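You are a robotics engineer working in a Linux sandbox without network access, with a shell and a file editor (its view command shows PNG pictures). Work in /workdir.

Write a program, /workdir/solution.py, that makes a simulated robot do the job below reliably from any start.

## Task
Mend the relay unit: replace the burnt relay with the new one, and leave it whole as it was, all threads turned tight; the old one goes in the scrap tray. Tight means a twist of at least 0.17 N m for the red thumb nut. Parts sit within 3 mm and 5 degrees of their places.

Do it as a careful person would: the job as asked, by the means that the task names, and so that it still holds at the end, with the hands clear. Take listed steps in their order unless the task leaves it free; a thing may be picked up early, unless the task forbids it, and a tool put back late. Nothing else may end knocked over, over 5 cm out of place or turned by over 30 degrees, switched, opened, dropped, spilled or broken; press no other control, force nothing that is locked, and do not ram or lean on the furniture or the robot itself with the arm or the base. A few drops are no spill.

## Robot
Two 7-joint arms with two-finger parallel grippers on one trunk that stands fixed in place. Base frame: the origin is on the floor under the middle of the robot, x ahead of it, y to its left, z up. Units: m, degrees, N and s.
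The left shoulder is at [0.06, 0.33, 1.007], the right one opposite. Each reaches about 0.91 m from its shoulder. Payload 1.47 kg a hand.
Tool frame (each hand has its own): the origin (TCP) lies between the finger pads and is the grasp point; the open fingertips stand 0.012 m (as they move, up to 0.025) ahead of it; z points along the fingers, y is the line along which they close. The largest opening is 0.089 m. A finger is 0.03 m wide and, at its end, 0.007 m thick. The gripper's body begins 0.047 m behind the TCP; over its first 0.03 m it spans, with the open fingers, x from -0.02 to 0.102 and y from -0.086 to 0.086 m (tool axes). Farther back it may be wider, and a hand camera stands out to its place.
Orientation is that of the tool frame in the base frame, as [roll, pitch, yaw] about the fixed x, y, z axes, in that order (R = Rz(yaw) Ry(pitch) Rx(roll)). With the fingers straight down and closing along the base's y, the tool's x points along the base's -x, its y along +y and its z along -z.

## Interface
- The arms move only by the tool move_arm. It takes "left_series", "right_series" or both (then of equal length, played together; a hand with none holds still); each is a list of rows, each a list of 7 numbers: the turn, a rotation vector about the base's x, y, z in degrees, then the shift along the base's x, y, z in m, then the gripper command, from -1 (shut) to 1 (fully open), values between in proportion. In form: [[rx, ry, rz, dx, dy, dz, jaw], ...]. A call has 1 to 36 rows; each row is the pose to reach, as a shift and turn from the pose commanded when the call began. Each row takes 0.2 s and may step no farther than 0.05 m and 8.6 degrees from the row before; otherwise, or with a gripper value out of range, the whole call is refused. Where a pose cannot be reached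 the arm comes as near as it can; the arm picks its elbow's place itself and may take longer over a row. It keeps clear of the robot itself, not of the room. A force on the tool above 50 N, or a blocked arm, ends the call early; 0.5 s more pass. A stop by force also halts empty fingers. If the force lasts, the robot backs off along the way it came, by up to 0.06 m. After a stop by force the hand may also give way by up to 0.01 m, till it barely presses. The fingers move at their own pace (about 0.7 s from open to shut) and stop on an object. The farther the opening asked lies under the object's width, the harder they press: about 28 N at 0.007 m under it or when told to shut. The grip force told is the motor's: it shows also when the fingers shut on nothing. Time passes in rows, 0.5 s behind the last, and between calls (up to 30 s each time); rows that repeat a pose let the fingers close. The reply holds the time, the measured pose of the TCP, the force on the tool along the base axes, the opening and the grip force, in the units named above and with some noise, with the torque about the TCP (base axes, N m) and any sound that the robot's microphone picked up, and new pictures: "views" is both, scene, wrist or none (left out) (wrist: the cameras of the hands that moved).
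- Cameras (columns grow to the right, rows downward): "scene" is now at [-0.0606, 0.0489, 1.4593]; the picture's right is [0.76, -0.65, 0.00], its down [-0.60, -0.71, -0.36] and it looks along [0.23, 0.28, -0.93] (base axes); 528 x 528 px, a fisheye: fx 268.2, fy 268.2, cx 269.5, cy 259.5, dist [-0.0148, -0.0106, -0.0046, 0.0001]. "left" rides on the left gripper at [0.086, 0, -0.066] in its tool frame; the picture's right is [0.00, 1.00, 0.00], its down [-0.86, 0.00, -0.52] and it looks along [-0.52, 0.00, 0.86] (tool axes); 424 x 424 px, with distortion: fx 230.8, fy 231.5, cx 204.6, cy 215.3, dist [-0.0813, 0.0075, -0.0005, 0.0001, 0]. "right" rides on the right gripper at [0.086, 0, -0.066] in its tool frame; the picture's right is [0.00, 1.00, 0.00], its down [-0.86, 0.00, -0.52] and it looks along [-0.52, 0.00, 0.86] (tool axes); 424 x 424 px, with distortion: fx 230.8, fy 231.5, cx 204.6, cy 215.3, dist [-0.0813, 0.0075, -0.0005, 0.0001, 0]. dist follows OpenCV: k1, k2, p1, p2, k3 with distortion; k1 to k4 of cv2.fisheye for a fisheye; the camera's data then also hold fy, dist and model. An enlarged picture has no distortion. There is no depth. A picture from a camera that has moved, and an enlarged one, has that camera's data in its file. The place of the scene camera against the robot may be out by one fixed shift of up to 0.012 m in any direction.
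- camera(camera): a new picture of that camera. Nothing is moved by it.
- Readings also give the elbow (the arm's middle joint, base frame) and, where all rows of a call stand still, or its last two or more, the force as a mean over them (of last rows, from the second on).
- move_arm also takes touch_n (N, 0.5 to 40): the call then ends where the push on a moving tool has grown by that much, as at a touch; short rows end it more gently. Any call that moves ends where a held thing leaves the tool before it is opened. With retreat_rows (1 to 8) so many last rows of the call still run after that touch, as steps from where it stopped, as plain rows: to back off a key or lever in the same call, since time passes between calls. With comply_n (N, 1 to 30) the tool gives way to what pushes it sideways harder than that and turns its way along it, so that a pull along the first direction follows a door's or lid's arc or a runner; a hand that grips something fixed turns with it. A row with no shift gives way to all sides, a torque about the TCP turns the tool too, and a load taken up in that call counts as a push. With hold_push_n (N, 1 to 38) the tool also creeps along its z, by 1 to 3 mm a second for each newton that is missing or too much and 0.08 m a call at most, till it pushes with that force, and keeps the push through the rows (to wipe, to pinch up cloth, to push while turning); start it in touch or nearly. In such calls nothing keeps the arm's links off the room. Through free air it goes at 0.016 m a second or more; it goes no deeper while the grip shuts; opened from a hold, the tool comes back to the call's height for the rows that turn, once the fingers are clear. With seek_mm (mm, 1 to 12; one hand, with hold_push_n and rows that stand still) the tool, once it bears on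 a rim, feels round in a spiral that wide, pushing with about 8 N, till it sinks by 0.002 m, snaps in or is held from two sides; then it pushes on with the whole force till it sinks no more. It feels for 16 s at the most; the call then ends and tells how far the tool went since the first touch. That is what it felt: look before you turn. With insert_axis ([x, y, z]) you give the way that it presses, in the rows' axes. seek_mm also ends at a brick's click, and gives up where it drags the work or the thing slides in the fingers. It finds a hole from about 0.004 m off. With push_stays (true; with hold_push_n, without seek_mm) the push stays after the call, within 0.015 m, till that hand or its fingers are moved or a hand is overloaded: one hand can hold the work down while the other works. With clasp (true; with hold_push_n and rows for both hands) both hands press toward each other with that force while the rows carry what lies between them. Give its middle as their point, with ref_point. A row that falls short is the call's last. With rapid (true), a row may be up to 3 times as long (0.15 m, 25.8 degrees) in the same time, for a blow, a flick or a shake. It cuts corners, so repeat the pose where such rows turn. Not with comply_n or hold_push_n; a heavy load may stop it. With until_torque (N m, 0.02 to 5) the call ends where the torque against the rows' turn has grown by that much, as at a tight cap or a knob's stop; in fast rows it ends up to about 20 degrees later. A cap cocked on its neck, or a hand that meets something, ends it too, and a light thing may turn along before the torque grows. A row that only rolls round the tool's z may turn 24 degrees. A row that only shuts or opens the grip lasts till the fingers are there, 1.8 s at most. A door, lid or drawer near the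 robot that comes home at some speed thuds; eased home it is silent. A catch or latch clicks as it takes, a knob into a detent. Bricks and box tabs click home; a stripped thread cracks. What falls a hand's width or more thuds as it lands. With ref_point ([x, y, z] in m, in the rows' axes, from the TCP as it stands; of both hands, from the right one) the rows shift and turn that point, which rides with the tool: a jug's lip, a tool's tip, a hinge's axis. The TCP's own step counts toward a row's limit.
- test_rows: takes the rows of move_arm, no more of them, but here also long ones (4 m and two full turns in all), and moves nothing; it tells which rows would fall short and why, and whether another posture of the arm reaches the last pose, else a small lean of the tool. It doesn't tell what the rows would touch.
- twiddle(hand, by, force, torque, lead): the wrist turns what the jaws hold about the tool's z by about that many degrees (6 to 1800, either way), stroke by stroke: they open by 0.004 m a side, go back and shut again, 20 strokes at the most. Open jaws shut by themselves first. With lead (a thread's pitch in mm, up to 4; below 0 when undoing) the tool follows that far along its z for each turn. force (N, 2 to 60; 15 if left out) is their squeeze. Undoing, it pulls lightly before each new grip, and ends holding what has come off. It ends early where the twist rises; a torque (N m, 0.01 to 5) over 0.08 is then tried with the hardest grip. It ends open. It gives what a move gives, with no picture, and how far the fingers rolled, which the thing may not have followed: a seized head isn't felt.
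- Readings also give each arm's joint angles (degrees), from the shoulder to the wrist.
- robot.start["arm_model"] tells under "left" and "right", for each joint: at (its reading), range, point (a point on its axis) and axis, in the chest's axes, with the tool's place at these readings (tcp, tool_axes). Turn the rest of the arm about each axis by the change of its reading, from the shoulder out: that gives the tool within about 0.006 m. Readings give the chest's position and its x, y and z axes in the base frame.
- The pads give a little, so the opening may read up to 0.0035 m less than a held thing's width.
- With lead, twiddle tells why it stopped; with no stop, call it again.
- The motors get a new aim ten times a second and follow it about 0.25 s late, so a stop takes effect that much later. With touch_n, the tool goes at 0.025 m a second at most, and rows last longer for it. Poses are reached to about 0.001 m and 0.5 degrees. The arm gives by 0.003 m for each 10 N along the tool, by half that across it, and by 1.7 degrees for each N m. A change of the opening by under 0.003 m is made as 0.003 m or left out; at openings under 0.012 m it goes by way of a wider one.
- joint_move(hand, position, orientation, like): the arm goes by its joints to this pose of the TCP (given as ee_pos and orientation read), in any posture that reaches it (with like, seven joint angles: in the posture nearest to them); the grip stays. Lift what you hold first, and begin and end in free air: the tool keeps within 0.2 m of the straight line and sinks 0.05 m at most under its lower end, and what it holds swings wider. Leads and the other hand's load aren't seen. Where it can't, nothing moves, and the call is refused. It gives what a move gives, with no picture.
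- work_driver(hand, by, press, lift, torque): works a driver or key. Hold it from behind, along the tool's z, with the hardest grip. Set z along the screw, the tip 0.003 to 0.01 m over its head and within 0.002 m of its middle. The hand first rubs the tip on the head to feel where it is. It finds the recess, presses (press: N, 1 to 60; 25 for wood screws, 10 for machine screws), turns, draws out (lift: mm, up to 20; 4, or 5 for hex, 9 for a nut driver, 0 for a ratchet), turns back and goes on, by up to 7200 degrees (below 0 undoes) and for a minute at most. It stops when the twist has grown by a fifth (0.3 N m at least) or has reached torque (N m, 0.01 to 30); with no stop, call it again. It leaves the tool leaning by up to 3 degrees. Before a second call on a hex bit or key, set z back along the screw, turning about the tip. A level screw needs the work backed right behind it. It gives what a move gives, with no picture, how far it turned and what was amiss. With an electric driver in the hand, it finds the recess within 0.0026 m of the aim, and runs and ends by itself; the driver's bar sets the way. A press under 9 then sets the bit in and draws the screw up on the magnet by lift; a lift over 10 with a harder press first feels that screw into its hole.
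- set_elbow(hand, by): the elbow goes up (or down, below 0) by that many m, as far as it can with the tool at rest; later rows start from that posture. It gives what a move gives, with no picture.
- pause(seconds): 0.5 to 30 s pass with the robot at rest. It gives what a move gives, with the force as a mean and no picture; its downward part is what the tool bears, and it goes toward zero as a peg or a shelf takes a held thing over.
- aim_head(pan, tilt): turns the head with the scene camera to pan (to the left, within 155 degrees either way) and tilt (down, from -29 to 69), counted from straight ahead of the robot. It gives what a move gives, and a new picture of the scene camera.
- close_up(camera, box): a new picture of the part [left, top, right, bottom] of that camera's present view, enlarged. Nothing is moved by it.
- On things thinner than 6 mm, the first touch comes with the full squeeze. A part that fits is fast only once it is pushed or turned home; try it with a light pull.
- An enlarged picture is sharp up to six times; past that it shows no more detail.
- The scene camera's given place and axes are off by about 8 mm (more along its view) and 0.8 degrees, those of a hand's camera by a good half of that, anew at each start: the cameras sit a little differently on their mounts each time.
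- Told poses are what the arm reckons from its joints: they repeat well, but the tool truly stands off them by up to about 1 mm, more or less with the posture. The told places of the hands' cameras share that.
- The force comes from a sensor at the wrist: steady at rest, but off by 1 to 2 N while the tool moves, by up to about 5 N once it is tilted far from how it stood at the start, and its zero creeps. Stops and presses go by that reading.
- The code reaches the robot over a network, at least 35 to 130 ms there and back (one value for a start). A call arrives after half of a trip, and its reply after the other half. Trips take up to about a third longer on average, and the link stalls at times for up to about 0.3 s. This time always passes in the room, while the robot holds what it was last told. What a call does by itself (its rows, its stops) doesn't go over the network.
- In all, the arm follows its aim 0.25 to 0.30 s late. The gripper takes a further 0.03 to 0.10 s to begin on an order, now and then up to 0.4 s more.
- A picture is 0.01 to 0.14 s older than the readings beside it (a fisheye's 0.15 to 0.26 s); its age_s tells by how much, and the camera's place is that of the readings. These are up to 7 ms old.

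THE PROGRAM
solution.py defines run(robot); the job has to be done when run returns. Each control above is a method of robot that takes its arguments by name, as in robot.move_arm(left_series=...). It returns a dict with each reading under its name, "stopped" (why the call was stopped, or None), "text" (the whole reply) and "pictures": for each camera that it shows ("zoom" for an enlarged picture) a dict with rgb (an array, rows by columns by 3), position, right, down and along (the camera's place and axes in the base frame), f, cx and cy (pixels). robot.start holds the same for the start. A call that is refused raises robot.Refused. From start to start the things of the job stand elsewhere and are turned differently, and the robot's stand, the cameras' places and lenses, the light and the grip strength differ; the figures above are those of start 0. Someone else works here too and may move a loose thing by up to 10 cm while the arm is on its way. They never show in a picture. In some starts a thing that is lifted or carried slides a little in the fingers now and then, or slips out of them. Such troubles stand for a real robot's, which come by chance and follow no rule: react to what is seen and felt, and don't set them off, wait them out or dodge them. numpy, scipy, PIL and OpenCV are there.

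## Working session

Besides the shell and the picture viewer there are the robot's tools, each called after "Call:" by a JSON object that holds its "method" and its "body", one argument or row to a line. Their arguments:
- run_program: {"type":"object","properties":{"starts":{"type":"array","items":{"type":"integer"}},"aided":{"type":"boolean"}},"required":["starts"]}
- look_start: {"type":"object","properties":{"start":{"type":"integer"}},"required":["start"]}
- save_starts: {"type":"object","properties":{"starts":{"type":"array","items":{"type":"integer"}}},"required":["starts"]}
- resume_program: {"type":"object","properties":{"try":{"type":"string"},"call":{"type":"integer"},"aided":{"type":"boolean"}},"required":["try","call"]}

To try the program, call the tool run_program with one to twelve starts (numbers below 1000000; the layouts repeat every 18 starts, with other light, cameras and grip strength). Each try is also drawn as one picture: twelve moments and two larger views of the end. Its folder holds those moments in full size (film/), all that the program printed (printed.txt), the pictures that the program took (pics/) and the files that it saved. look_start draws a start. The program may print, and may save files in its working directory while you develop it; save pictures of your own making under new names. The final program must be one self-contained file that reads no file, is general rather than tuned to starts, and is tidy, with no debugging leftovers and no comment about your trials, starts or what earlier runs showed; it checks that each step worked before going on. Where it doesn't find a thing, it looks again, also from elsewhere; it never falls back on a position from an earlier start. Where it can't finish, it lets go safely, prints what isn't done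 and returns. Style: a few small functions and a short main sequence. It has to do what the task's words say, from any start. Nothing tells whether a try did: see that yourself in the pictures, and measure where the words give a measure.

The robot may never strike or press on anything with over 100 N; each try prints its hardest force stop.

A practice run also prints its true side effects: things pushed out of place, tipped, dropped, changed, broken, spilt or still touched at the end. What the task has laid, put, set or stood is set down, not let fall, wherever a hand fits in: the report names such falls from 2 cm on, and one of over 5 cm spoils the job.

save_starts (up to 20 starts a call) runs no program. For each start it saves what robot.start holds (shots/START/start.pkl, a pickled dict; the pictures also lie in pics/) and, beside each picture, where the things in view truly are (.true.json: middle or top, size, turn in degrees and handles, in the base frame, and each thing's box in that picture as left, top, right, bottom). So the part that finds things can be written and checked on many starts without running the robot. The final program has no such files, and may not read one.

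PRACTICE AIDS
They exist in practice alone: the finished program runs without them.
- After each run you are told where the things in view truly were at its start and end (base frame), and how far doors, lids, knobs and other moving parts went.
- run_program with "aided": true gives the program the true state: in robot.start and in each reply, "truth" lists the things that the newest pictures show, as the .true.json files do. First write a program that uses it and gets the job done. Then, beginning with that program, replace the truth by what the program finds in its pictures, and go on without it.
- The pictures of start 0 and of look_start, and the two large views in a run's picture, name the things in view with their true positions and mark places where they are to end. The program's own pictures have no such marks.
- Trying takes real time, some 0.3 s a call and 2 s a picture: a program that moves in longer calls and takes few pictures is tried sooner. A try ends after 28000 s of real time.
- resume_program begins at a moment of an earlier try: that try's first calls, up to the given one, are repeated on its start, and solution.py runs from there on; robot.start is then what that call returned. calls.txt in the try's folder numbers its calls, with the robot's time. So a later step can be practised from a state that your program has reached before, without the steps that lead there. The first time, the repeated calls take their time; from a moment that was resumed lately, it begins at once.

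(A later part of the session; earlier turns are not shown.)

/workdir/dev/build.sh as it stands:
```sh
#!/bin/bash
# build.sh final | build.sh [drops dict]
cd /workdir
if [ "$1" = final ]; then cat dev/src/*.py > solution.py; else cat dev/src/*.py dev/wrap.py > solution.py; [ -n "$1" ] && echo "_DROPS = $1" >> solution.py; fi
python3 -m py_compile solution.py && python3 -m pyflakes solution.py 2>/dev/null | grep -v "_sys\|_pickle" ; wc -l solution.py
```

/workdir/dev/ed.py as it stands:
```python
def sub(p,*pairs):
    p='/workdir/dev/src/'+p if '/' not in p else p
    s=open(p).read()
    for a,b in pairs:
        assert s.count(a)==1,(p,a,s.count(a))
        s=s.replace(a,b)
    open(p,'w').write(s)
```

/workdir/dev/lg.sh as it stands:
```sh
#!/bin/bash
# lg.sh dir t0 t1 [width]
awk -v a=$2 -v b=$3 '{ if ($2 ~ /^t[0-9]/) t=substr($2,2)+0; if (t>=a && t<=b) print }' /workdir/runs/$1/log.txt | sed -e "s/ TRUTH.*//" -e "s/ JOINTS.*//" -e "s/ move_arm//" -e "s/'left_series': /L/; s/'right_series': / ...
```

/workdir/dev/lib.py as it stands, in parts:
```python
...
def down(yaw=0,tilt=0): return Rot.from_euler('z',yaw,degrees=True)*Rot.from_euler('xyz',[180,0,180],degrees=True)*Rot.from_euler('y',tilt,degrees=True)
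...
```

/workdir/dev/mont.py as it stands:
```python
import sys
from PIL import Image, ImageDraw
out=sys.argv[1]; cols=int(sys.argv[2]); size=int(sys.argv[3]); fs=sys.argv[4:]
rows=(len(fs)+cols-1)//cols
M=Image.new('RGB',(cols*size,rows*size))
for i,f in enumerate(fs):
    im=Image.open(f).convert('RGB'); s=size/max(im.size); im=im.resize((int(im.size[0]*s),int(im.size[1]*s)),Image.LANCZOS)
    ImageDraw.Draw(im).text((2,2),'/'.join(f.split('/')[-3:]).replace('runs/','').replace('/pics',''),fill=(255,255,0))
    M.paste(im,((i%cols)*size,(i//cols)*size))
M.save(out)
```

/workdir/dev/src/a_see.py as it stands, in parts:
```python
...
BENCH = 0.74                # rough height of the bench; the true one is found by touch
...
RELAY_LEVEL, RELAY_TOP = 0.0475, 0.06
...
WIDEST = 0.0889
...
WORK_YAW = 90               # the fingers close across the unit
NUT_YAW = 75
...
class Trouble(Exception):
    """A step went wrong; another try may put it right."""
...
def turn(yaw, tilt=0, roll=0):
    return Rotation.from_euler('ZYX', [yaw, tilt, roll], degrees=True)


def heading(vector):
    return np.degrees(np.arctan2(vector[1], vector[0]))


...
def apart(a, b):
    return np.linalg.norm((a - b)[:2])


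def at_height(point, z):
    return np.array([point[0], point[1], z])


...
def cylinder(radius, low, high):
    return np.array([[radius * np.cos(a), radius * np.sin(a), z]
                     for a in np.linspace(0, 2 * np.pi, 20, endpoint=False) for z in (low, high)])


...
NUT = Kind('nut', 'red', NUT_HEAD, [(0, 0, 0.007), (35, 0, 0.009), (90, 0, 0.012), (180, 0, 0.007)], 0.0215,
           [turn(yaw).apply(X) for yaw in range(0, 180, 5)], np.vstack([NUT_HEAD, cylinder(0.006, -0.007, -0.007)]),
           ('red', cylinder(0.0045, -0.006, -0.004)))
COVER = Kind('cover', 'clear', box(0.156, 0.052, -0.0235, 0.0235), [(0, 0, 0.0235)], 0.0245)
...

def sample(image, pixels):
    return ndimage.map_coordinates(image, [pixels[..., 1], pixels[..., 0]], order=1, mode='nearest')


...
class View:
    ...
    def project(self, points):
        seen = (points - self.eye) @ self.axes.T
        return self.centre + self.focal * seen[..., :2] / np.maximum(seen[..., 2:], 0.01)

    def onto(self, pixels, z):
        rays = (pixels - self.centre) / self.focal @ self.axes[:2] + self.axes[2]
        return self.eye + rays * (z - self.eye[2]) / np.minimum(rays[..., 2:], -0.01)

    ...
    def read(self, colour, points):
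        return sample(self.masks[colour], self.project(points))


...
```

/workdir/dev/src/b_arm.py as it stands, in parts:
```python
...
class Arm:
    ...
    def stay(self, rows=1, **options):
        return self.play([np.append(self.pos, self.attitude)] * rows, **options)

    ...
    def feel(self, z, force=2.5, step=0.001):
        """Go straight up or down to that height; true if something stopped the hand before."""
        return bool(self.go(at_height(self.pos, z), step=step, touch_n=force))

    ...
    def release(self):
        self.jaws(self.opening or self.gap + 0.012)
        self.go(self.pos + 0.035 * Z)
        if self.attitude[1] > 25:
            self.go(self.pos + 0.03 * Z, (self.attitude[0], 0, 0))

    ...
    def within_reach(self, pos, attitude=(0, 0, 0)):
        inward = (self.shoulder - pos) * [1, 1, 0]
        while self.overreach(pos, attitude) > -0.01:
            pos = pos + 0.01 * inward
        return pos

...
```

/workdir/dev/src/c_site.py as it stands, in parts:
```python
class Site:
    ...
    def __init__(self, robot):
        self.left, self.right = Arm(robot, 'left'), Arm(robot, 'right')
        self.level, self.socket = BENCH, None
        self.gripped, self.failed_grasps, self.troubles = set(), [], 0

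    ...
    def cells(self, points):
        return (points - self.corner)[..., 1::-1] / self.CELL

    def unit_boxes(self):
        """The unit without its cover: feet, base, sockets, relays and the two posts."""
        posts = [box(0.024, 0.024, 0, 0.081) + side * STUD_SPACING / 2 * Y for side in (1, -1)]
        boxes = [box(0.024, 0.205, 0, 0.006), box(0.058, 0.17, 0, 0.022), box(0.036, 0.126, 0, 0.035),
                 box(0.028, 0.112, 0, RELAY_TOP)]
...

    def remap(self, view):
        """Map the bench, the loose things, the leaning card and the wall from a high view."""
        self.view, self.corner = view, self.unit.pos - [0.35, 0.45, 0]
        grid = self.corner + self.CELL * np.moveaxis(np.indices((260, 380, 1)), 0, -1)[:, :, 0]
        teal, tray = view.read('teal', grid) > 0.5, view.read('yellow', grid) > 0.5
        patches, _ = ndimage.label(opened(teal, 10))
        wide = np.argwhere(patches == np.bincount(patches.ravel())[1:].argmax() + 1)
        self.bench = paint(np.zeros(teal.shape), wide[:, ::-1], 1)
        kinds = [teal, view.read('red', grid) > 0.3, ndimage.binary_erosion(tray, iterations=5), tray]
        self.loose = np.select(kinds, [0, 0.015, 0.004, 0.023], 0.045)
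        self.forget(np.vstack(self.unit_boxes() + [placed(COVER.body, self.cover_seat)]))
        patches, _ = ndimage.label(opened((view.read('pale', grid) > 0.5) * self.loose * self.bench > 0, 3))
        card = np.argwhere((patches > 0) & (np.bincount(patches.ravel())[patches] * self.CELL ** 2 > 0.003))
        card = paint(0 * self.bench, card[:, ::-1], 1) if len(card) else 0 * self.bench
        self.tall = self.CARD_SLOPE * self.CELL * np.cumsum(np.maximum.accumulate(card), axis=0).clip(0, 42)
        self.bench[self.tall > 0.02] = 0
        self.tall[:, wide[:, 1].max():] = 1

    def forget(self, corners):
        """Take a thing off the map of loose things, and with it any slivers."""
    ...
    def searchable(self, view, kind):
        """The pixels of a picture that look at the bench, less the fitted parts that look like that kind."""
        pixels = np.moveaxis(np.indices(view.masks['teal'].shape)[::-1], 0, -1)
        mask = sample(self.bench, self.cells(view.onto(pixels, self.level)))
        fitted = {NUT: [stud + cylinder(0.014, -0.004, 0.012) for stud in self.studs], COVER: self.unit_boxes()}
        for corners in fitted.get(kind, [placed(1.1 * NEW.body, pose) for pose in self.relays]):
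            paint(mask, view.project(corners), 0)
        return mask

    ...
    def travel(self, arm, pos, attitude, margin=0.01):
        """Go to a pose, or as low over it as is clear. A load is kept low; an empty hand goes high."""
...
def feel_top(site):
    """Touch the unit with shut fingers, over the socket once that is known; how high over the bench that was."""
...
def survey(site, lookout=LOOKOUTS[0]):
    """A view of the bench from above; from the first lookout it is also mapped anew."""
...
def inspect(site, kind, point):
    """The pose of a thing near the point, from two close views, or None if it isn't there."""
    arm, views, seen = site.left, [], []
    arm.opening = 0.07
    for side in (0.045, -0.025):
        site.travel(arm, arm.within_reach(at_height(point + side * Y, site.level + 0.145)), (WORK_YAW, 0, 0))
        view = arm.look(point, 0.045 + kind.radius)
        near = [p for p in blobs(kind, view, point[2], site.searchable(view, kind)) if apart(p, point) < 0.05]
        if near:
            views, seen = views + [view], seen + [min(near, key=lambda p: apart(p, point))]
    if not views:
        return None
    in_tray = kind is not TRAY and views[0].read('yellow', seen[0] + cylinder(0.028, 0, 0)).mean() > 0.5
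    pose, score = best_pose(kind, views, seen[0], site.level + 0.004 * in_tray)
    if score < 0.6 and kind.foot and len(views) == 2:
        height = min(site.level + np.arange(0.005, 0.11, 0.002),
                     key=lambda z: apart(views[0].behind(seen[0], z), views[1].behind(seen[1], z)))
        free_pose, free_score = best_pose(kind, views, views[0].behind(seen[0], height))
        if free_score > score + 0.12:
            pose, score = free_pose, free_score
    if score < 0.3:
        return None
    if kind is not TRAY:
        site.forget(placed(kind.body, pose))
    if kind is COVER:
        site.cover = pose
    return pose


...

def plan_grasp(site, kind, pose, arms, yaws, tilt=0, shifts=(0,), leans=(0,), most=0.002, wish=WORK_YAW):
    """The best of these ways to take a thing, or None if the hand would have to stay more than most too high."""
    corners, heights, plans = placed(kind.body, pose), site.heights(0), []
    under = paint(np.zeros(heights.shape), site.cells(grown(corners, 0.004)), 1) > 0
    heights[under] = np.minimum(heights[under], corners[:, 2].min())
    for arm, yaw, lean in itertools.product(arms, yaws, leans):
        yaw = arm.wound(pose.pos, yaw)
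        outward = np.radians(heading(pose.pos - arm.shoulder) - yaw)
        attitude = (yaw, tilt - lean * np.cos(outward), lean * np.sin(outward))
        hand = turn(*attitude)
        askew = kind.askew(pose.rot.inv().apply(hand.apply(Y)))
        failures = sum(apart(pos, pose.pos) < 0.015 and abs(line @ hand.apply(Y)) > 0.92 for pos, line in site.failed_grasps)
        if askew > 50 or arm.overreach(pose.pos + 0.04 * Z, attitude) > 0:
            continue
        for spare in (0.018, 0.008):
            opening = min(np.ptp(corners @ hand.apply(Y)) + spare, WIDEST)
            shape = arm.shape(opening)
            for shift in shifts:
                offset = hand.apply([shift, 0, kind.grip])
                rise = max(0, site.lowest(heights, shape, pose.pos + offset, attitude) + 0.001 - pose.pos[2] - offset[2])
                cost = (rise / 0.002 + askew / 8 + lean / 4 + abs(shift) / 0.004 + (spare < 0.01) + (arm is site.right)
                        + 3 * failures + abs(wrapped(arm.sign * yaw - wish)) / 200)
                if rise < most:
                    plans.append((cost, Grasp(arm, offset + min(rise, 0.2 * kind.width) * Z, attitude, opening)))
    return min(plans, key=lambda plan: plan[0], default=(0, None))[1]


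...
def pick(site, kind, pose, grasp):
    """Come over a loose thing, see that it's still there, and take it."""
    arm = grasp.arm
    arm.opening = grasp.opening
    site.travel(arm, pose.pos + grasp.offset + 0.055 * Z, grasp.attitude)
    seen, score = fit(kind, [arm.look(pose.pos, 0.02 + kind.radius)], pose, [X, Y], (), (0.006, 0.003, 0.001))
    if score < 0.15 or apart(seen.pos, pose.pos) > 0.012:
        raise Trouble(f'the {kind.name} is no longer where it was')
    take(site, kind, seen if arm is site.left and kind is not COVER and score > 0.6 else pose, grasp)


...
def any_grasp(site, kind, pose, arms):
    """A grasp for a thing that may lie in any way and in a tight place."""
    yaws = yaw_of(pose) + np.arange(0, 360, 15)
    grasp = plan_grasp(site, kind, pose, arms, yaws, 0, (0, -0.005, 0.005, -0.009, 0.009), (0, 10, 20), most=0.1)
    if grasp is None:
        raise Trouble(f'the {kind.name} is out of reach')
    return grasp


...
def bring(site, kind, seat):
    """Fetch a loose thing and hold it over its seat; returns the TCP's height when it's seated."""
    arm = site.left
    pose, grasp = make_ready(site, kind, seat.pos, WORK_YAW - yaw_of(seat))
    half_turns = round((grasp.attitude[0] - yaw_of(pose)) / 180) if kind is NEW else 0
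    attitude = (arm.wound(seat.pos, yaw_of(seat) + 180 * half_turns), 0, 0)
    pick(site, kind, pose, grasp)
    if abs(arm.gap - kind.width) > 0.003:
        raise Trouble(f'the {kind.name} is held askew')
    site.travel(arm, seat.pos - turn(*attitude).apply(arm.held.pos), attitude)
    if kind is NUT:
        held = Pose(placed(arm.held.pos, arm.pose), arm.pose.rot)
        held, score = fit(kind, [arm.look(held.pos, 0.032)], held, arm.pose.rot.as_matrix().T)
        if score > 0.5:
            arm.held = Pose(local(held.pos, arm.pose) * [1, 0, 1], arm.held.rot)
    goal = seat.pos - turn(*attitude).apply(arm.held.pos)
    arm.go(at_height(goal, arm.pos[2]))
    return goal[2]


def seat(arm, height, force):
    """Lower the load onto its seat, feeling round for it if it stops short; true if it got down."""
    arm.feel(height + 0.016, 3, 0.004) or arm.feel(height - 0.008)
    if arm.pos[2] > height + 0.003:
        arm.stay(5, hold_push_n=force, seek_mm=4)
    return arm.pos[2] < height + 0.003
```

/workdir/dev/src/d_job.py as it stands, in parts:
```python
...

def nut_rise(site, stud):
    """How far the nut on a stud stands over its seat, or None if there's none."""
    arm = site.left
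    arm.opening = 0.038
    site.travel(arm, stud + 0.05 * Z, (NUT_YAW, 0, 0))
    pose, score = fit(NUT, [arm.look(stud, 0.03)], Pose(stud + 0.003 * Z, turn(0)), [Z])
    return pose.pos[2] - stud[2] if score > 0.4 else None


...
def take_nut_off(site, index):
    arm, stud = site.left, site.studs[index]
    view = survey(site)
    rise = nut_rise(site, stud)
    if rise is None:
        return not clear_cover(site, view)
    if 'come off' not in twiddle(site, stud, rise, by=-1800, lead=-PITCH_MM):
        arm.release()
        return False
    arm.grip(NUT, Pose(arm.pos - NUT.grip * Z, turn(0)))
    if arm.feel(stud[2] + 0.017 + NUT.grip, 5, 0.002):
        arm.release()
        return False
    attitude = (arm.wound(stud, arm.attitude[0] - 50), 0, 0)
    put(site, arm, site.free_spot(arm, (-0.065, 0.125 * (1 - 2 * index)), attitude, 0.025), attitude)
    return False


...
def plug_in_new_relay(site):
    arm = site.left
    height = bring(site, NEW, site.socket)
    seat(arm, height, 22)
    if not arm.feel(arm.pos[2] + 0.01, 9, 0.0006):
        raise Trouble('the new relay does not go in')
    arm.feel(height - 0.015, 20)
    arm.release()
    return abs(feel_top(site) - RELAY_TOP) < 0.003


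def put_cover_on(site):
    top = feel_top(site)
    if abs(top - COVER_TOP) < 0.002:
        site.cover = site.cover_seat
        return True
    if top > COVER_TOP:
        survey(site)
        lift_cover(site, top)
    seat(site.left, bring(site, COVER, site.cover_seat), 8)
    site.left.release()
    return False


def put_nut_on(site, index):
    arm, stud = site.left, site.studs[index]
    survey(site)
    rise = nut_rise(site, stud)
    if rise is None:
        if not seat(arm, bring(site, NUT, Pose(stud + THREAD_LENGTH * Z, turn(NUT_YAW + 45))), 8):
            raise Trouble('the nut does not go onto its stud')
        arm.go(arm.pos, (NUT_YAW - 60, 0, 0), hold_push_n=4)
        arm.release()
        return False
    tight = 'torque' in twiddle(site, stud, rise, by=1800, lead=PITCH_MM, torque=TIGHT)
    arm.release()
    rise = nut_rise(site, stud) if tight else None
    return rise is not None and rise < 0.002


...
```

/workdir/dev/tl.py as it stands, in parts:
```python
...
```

View /workdir/dev/m.png

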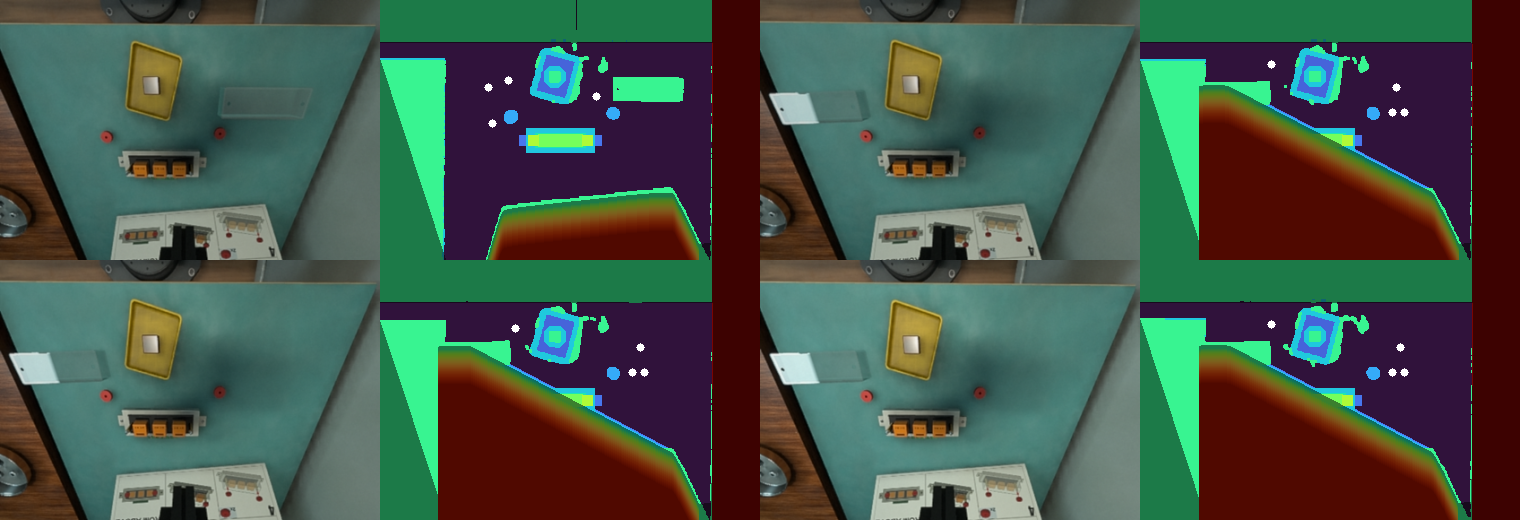

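```bash
cd /workdir; for s in 3 8 11 9 15 5; do echo == $s; dev/lg.sh 010_start$s 0 2000 330 | grep -E "plug_in_new_relay \{|seat<put_cover" | grep -E "seat<|feel<plug" | sed -e 's/<plug_in_new_relay//; s/gap [0-9.]* //; s/the left tool went since the first touch//' | grep -v "touch_n: 3}.*\]$"; done; python3 dev/mont.py dev/m.png 6 260 runs/010_start5/025[246]*.jpg runs/010_start5/029[57]*.jpg $(ls runs/010_start5/030[0-3]*pick.jpg)  runs/010_start3/02{28,30,32}*.jpg; ls runs/010_start3/02[23]*.jpg
```

```text
== 3
208 t715.4 feel<seat {L25,touch_n: 2.5} [0.6003,0.1515,0.8146] [90,0,0] F[0.1,0.0,0.4] || stopped in row 10 touch
209 t725.3 seat {L5,hold_push_n: 22,seek_mm: 4} [0.5984,0.1511,0.8053] [90,-1,-2] F[-0.6,0.4,1.1] || : [-0.0016,-0.0005,-0.0065] | heard: snap | stopped in row 5: it sank and bears again,or is held from two sides
210 t727.9 feel {L17,touch_n: 9} [0.5983,0.1511,0.8054] [90,-1,-2] F[-0.4,0.3,-0.3] || stopped in row 10 touch
211 t730.9 feel {L16,touch_n: 20} [0.5984,0.1511,0.8054] [90,-1,-2] F[-0.3,0.5,1.0] || stopped in row 12 touch
240 t787.9 feel<seat<put_cover_on {L25,touch_n: 2.5} [0.6005,0.1515,0.8079] [90,0,0] F[-0.5,0.4,0.9] || stopped in row 20 touch
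== 8
248 t780.0 feel<seat {L25,touch_n: 2.5} [0.6002,0.1009,0.8125] [90,0,0] F[0.4,-0.5,-0.5] || stopped in row 11 touch
249 t784.0 seat {L5,hold_push_n: 22,seek_mm: 4} [0.6001,0.1007,0.8045] [90,0,0] F[-0.9,-0.2,0.8] || : [0.0,0.0,-0.0067] | heard: snap | stopped in row 5: it sank and bears again,or is held from two sides
250 t786.3 feel {L17,touch_n: 9} [0.6001,0.1008,0.8045] [90,0,0] F[-0.4,-0.3,-0.7] || stopped in row 8 touch
251 t789.4 feel {L16,touch_n: 20} [0.6002,0.1007,0.8045] [90,0,0] F[-0.2,-0.5,-0.1] || stopped in row 12 touch
280 t848.8 feel<seat<put_cover_on {L25,touch_n: 2.5} [0.6003,0.1012,0.8072] [90,0,0] F[0.2,-0.4,0.0] || stopped in row 20 touch
== 11
209 t728.0 feel<seat {L25,touch_n: 2.5} [0.6507,0.2011,0.8138] [90,0,0] F[0.7,0.3,0.6] || stopped in row 11 touch
210 t731.8 seat {L5,hold_push_n: 22,seek_mm: 4} [0.6506,0.2008,0.8054] [90,0,0] F[-0.3,0.2,1.6] || : [0.0001,-0.0001,-0.007] | heard: snap | stopped in row 5: it sank and bears again,or is held from two sides
211 t734.5 feel {L17,touch_n: 9} [0.6506,0.2008,0.8054] [90,0,0] F[-0.8,-0.1,-0.3] || stopped in row 10 touch
212 t737.5 feel {L15,touch_n: 20} [0.6506,0.2008,0.8054] [90,0,0] F[-0.6,0.0,0.6] || stopped in row 12 touch
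241 t796.5 feel<seat<put_cover_on {L25,touch_n: 2.5} [0.6501,0.2015,0.8083] [90,0,0] F[-0.5,0.3,0.5] || stopped in row 20 touch
== 9
212 t717.5 feel<seat {L25,touch_n: 2.5} [0.6498,0.0993,0.813] [90,0,0] F[0.9,0.3,0.5] || stopped in row 11 touch
213 t727.5 seat {L5,hold_push_n: 22,seek_mm: 4} [0.6485,0.0993,0.8049] [90,0,-2] F[1.3,0.0,-0.6] || : [-0.0013,0.0001,-0.0064] | heard: snap | stopped in row 5: it sank and bears again,or is held from two sides
214 t730.0 feel {L17,touch_n: 9} [0.6484,0.0993,0.8049] [90,0,-2] F[-0.2,0.4,-0.2] || stopped in row 10 touch
215 t733.2 feel {L16,touch_n: 20} [0.6485,0.0993,0.8049] [90,0,-2] F[0.1,0.4,0.2] || stopped in row 13 touch
244 t789.4 feel<seat<put_cover_on {L25,touch_n: 2.5} [0.6496,0.1,0.8103] [90,0,0] F[1.3,0.3,-1.2] || stopped in row 15 touch
245 t806.8 seat<put_cover_on {L5,hold_push_n: 8,seek_mm: 4} [0.6497,0.1001,0.8069] [90,0,0] F[1.9,0.8,7.2] || : [-0.0001,0.0001,-0.0003]
== 15
204 t714.2 feel<seat {L25,touch_n: 2.5} [0.6498,0.1985,0.8138] [90,0,0] F[0.6,0.3,-0.2] || stopped in row 10 touch
205 t718.0 seat {L5,hold_push_n: 22,seek_mm: 4} [0.6499,0.1984,0.8054] [90,0,0] F[0.0,0.7,0.8] || : [-0.0001,0.0,-0.0064] | heard: snap | stopped in row 5: it sank and bears again,or is held from two sides
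206 t720.4 feel {L17,touch_n: 9} [0.6499,0.1984,0.8055] [90,0,0] F[-0.4,0.3,-0.9] || stopped in row 9 touch
207 t723.6 feel {L16,touch_n: 20} [0.6499,0.1984,0.8054] [90,0,0] F[-0.2,0.5,0.4] || stopped in row 13 touch
236 t782.0 feel<seat<put_cover_on {L25,touch_n: 2.5} [0.65,0.1981,0.8082] [90,0,0] F[0.3,0.2,0.3] || stopped in row 20 touch
== 5
228 t759.9 feel<seat {L25,touch_n: 2.5} [0.5501,0.1002,0.8122] [90,0,0] F[2.1,-0.4,-1.1] || stopped in row 12 touch
229 t777.1 seat {L5,hold_push_n: 22,seek_mm: 4} [0.5489,0.0998,0.8077] [90,0,-2] F[7.8,1.1,9.5] || : [-0.0012,0.0002,-0.0031]
230 t779.6 feel {L17,touch_n: 9} [0.5489,0.0999,0.8076] [89,0,-2] F[0.1,0.0,1.0] || stopped in row 9 touch
231 t783.2 feel {L18,touch_n: 20} [0.5494,0.0999,0.8049] [89,0,-1] F[0.3,0.0,1.4] || heard: snap | stopped in row 15 touch
263 t843.3 feel<seat<put_cover_on {L14,touch_n: 3} [0.5501,0.1012,0.8512] [90,0,0] F[0.3,1.4,0.3] || stopped in row 9 touch
264 t852.2 seat<put_cover_on {L5,hold_push_n: 8,seek_mm: 4} [0.5504,0.1038,0.8202] [93,1,0] F[0.1,0.8,0.0] || : [0.0002,0.003,-0.0306] | stopped in row 5: it sank and bears again,or is held from two sides
runs/010_start3/0224_survey.jpg
runs/010_start3/0228_inspect.jpg
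runs/010_start3/0230_inspect.jpg
runs/010_start3/0232_pick.jpg
```

View /workdir/dev/m.png

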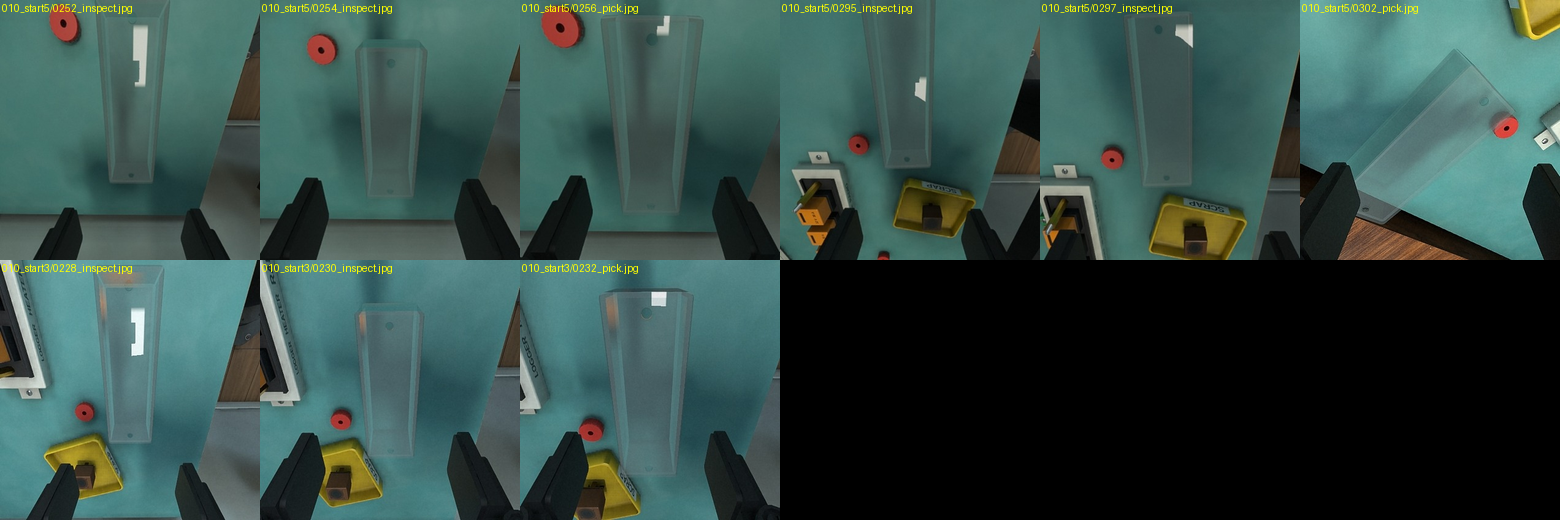

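```bash
cd /workdir/dev; python3 - <<'E'
from ed import sub
sub('c_site.py',
('''        self.level, self.socket = BENCH, None
''','''        self.level, self.socket, self.nut_on = BENCH, None, [True, True]
'''),
('''        card = np.argwhere((patches > 0) & (np.bincount(patches.ravel())[patches] * self.CELL ** 2 > 0.003))
''','''        large = np.bincount(patches.ravel())[patches] * self.CELL ** 2 > 0.003
        card = np.argwhere((patches > 0) & large & np.isin(patches, patches[grid[..., 0] > self.unit.pos[0] + 0.18]))
'''),
('''        self.tall[:, wide[:, 1].max():] = 1
''','''        self.tall[:, wide[:, 1].max():] = 1
        self.wall = grid[0, wide[:, 1].max(), 1]
'''),
('''        fitted = {NUT: [stud + cylinder(0.014, -0.004, 0.012) for stud in self.studs], COVER: self.unit_boxes()}
''','''        nuts = [stud + cylinder(0.014, -0.004, 0.012) for stud in itertools.compress(self.studs, self.nut_on)]
        fitted = {NUT: nuts, COVER: self.unit_boxes()}
'''),
('''    for side in (0.045, -0.025):
        site.travel(arm, arm.within_reach(at_height(point + side * Y, site.level + 0.145)), (WORK_YAW, 0, 0))
''','''    for back in (0, 0.07):
        y = min(point[1] + 0.065 - kind.radius, site.wall - 0.11) - back
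        site.travel(arm, arm.within_reach(np.array([point[0], y, site.level + 0.145])), (WORK_YAW, 0, 0))
'''),
('''    if score < 0.3:
        return None
''','''    if score < (0.42 if kind.foot else 0.3):
        return None
'''),
('''shifts=(0,), leans=(0,), most''','''shifts=(0,), leans=((0, 0),), most'''),
('''    """The best of these ways to take a thing, or None if the hand would have to stay more than most too high."""
''','''    """The best of these ways to take a thing, or None if the hand would have to stay more than most too high.

    leans: by how much the fingers point away from the shoulder, and toward the wall.
    """
'''),
('''        outward = np.radians(heading(pose.pos - arm.shoulder) - yaw)
        attitude = (yaw, tilt - lean * np.cos(outward), lean * np.sin(outward))
''','''        lean = turn(-yaw).apply(lean[0] * turn(heading(pose.pos - arm.shoulder)).apply(X) + lean[1] * Y)
        attitude = (yaw, tilt - lean[0], lean[1])
'''),
('''            opening = min(np.ptp(corners @ hand.apply(Y)) + spare, WIDEST)
            shape = arm.shape(opening)
            for shift in shifts:
''','''            opening = np.ptp(corners @ hand.apply(Y)) + spare
            shape = arm.shape(opening)
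            for shift in shifts if opening < WIDEST else ():
'''),
('''askew / 8 + lean / 4 + abs(shift) / 0.004 + (spare < 0.01) + (arm is site.right)
                        + 3 * failures''','''askew / 8 + np.linalg.norm(lean) / 4 + abs(shift) / 0.004 + (spare < 0.01)
                        + (arm is site.right) + 3 * failures'''),
('''seen if arm is site.left and kind is not COVER and score > 0.6 else pose''','''seen if arm is site.left and score > 0.5 else pose'''),
('''    grasp = plan_grasp(site, kind, pose, arms, yaws, 0, (0, -0.005, 0.005, -0.009, 0.009), (0, 10, 20), most=0.1)
''','''    leans = [(0, 0), (10, 0), (20, 0), (0, 15), (0, 30)]
    grasp = plan_grasp(site, kind, pose, arms, yaws, 0, (0, -0.005, 0.005, -0.009, 0.009), leans, most=0.1)
'''),
('''held, arm.pose.rot.as_matrix().T)
''','''held, arm.pose.rot.apply([X, Y]))
'''),
('''def seat(arm, height, force):
    """Lower the load onto its seat, feeling round for it if it stops short; true if it got down."""
    arm.feel(height + 0.016, 3, 0.004) or arm.feel(height - 0.008)
    if arm.pos[2] > height + 0.003:
        arm.stay(5, hold_push_n=force, seek_mm=4)
    return arm.pos[2] < height + 0.003
''','''def seat(arm, height, slack=0.002):
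    """Lower the load till it bears, and feel round for the way down; true if it got within slack of its seat."""
    arm.feel(height + 0.016, 3, 0.004) or arm.feel(height - 0.008)
    aim, before = arm.pos, np.inf
    while height + slack < arm.pos[2] < before - 0.002:
        before = arm.pos[2]
        arm.stay(5, hold_push_n=8, seek_mm=4)
    return arm.pos[2] < height + slack and apart(arm.pos, aim) < 0.009
'''))
sub('d_job.py',
('''def nut_rise(site, stud):
    """How far the nut on a stud stands over its seat, or None if there's none."""
    arm = site.left
''','''def nut_rise(site, index):
    """How far the nut on a stud stands over its seat, or None if there's none."""
    arm, stud = site.left, site.studs[index]
'''),
('''    return pose.pos[2] - stud[2] if score > 0.4 else None
''','''    site.nut_on[index] = score > 0.4
    return pose.pos[2] - stud[2] if site.nut_on[index] else None
'''),
('''    view = survey(site)
    rise = nut_rise(site, stud)
''','''    view = survey(site)
    rise = nut_rise(site, index)
'''),
('''    survey(site)
    rise = nut_rise(site, stud)
''','''    survey(site)
    rise = nut_rise(site, index)
'''),
('''    rise = nut_rise(site, stud) if tight else None''','''    rise = nut_rise(site, index) if tight else None'''),
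('''    seat(arm, height, 22)
    if not arm.feel(arm.pos[2] + 0.01, 9, 0.0006):
        raise Trouble('the new relay does not go in')
    arm.feel(height - 0.015, 20)
    arm.release()
    return abs(feel_top(site) - RELAY_TOP) < 0.003
''','''    if not seat(arm, height, 0.0105):
        raise Trouble('the new relay does not find its socket')
    arm.feel(height - 0.015, 25)
    if not arm.feel(arm.pos[2] + 0.01, 8, 0.0006):
        raise Trouble('the new relay does not hold')
    arm.feel(height - 0.015, 20)
    arm.release()
    return abs(feel_top(site) - RELAY_TOP) < 0.002
'''),
('''    seat(site.left, bring(site, COVER, site.cover_seat), 8)
    site.left.release()
''','''    if not seat(site.left, bring(site, COVER, site.cover_seat)):
        raise Trouble('the cover does not go over the studs')
    site.left.release()
'''),
('''turn(NUT_YAW + 45))), 8):''','''turn(NUT_YAW + 45)))):'''))
E
grep -n "def let_go" -A12 src/d_job.py
```

```text
174:def let_go(site):
175-    """Set down what a hand still holds, and get the hands clear."""
176-    for arm in (site.left, site.right):
177-        if arm.load and not arm.feel(arm.pos[2] + 0.015, 8, 0.004):
178-            attitude = (arm.attitude[0], min(arm.attitude[1], 20), arm.attitude[2])
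179-            put(site, arm, site.free_spot(arm, (-0.1, -0.05), attitude, 0.04, 0.12 * (arm.load is COVER)), attitude)
180-        elif arm.pos[2] < site.level + 0.12:
181-            arm.release()
182-    if site.right.pos[2] < site.level + 0.25:
183-        site.rest(site.right)
184-
185-
186-def withdraw(site):
```

```bash
cd /workdir; dev/build.sh; python3 dev/t_map.py runs/010_start5/0287_survey.pkl runs/009_start8/0006_find_nuts.pkl $(ls runs/010_start15/*survey.pkl | tail -1) $(ls runs/010_start9/*survey.pkl | tail -1)
```

```text
1160 solution.py
010_start5/0287_survey.pkl {'new relay': [[-0.025, -0.338], [0.017, -0.005]], 'tray': [[-0.166, -0.007]], 'nut': [[-0.07, 0.131], [-0.061, -0.116]], 'burnt relay': [[-0.073, 0.129], [-0.006, -0.355], [0.004, 0.005]], 'cover': [[-0.145, 0.044], [-0.121, -0.168]]}
009_start8/0006_find_nuts.pkl {'new relay': [[0.155, -0.201]], 'tray': [[-0.024, 0.185]], 'burnt relay': [[-0.066, -0.339]], 'cover': [[0.55, -0.175], [1.478, -0.184]]}
010_start15/0496_survey.pkl {'new relay': [[0.023, -0.006]], 'tray': [[0.049, 0.239]], 'nut': [[0.026, 0.355], [0.036, 0.023]], 'burnt relay': [[0.016, 0.005], [0.063, 0.246]], 'cover': [[1.019, -0.235], [1.101, 0.323], [1.412, -0.232]]}
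010_start9/0832_survey.pkl {'new relay': [[0.024, -0.006]], 'tray': [[0.003, 0.189]], 'nut': [[-0.152, -0.051], [0.033, 0.033]], 'burnt relay': [[0.014, 0.193], [0.005, -0.002]], 'cover': [[1.421, 0.294]]}
```

View /workdir/dev/m.png

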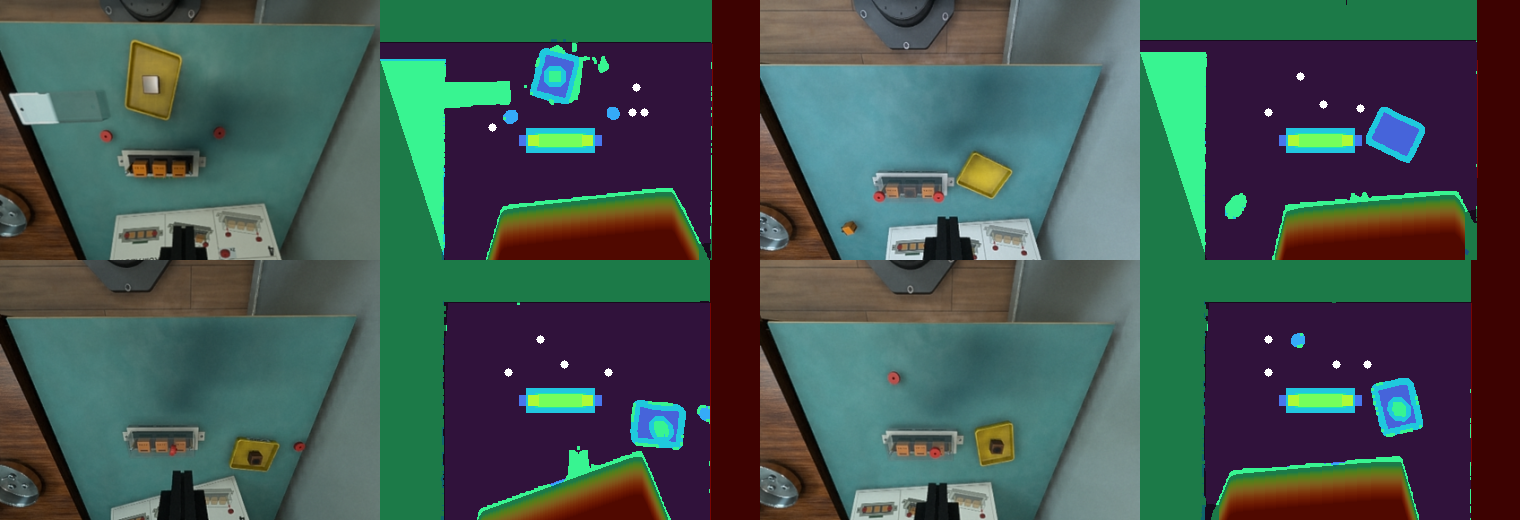

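```bash
cd /workdir/dev; python3 - <<'E'
from ed import sub
sub('a_see.py',('''def sample(image, pixels):
    return ndimage.map_coordinates(image, [pixels[..., 1], pixels[..., 0]], order=1, mode='nearest')''','''def sample(image, pixels, outside='nearest'):
    return ndimage.map_coordinates(image, [pixels[..., 1], pixels[..., 0]], order=1, mode=outside)'''),
('''sample(self.masks[colour], self.project(points))''','''sample(self.masks[colour], self.project(points), 'constant')'''))
sub('c_site.py',('''sample(self.bench, self.cells(view.onto(pixels, self.level)))''','''sample(self.bench, self.cells(view.onto(pixels, self.level)), 'constant')'''))
E
cd ..; dev/build.sh; python3 dev/t_map.py runs/010_start5/0287_survey.pkl runs/009_start8/0006_find_nuts.pkl $(ls runs/010_start15/*survey.pkl | tail -1) $(ls runs/010_start9/*survey.pkl | tail -1)
```

```text
1160 solution.py
010_start5/0287_survey.pkl {'new relay': [[0.017, -0.005]], 'tray': [[-0.166, -0.007]], 'nut': [[-0.07, 0.131], [-0.061, -0.116]], 'burnt relay': [[-0.073, 0.129], [0.004, 0.005]], 'cover': [[-0.145, 0.044], [-0.121, -0.168]]}
009_start8/0006_find_nuts.pkl {'new relay': [[0.155, -0.201]], 'tray': [[-0.024, 0.185]]}
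010_start15/0496_survey.pkl {'new relay': [[0.023, -0.006]], 'tray': [[0.049, 0.239]], 'nut': [[0.026, 0.355], [0.036, 0.023]], 'burnt relay': [[0.016, 0.005], [0.063, 0.246]]}
010_start9/0832_survey.pkl {'new relay': [[0.024, -0.006]], 'tray': [[0.003, 0.189]], 'nut': [[-0.152, -0.051], [0.033, 0.033]], 'burnt relay': [[0.014, 0.193], [0.005, -0.002]]}
```

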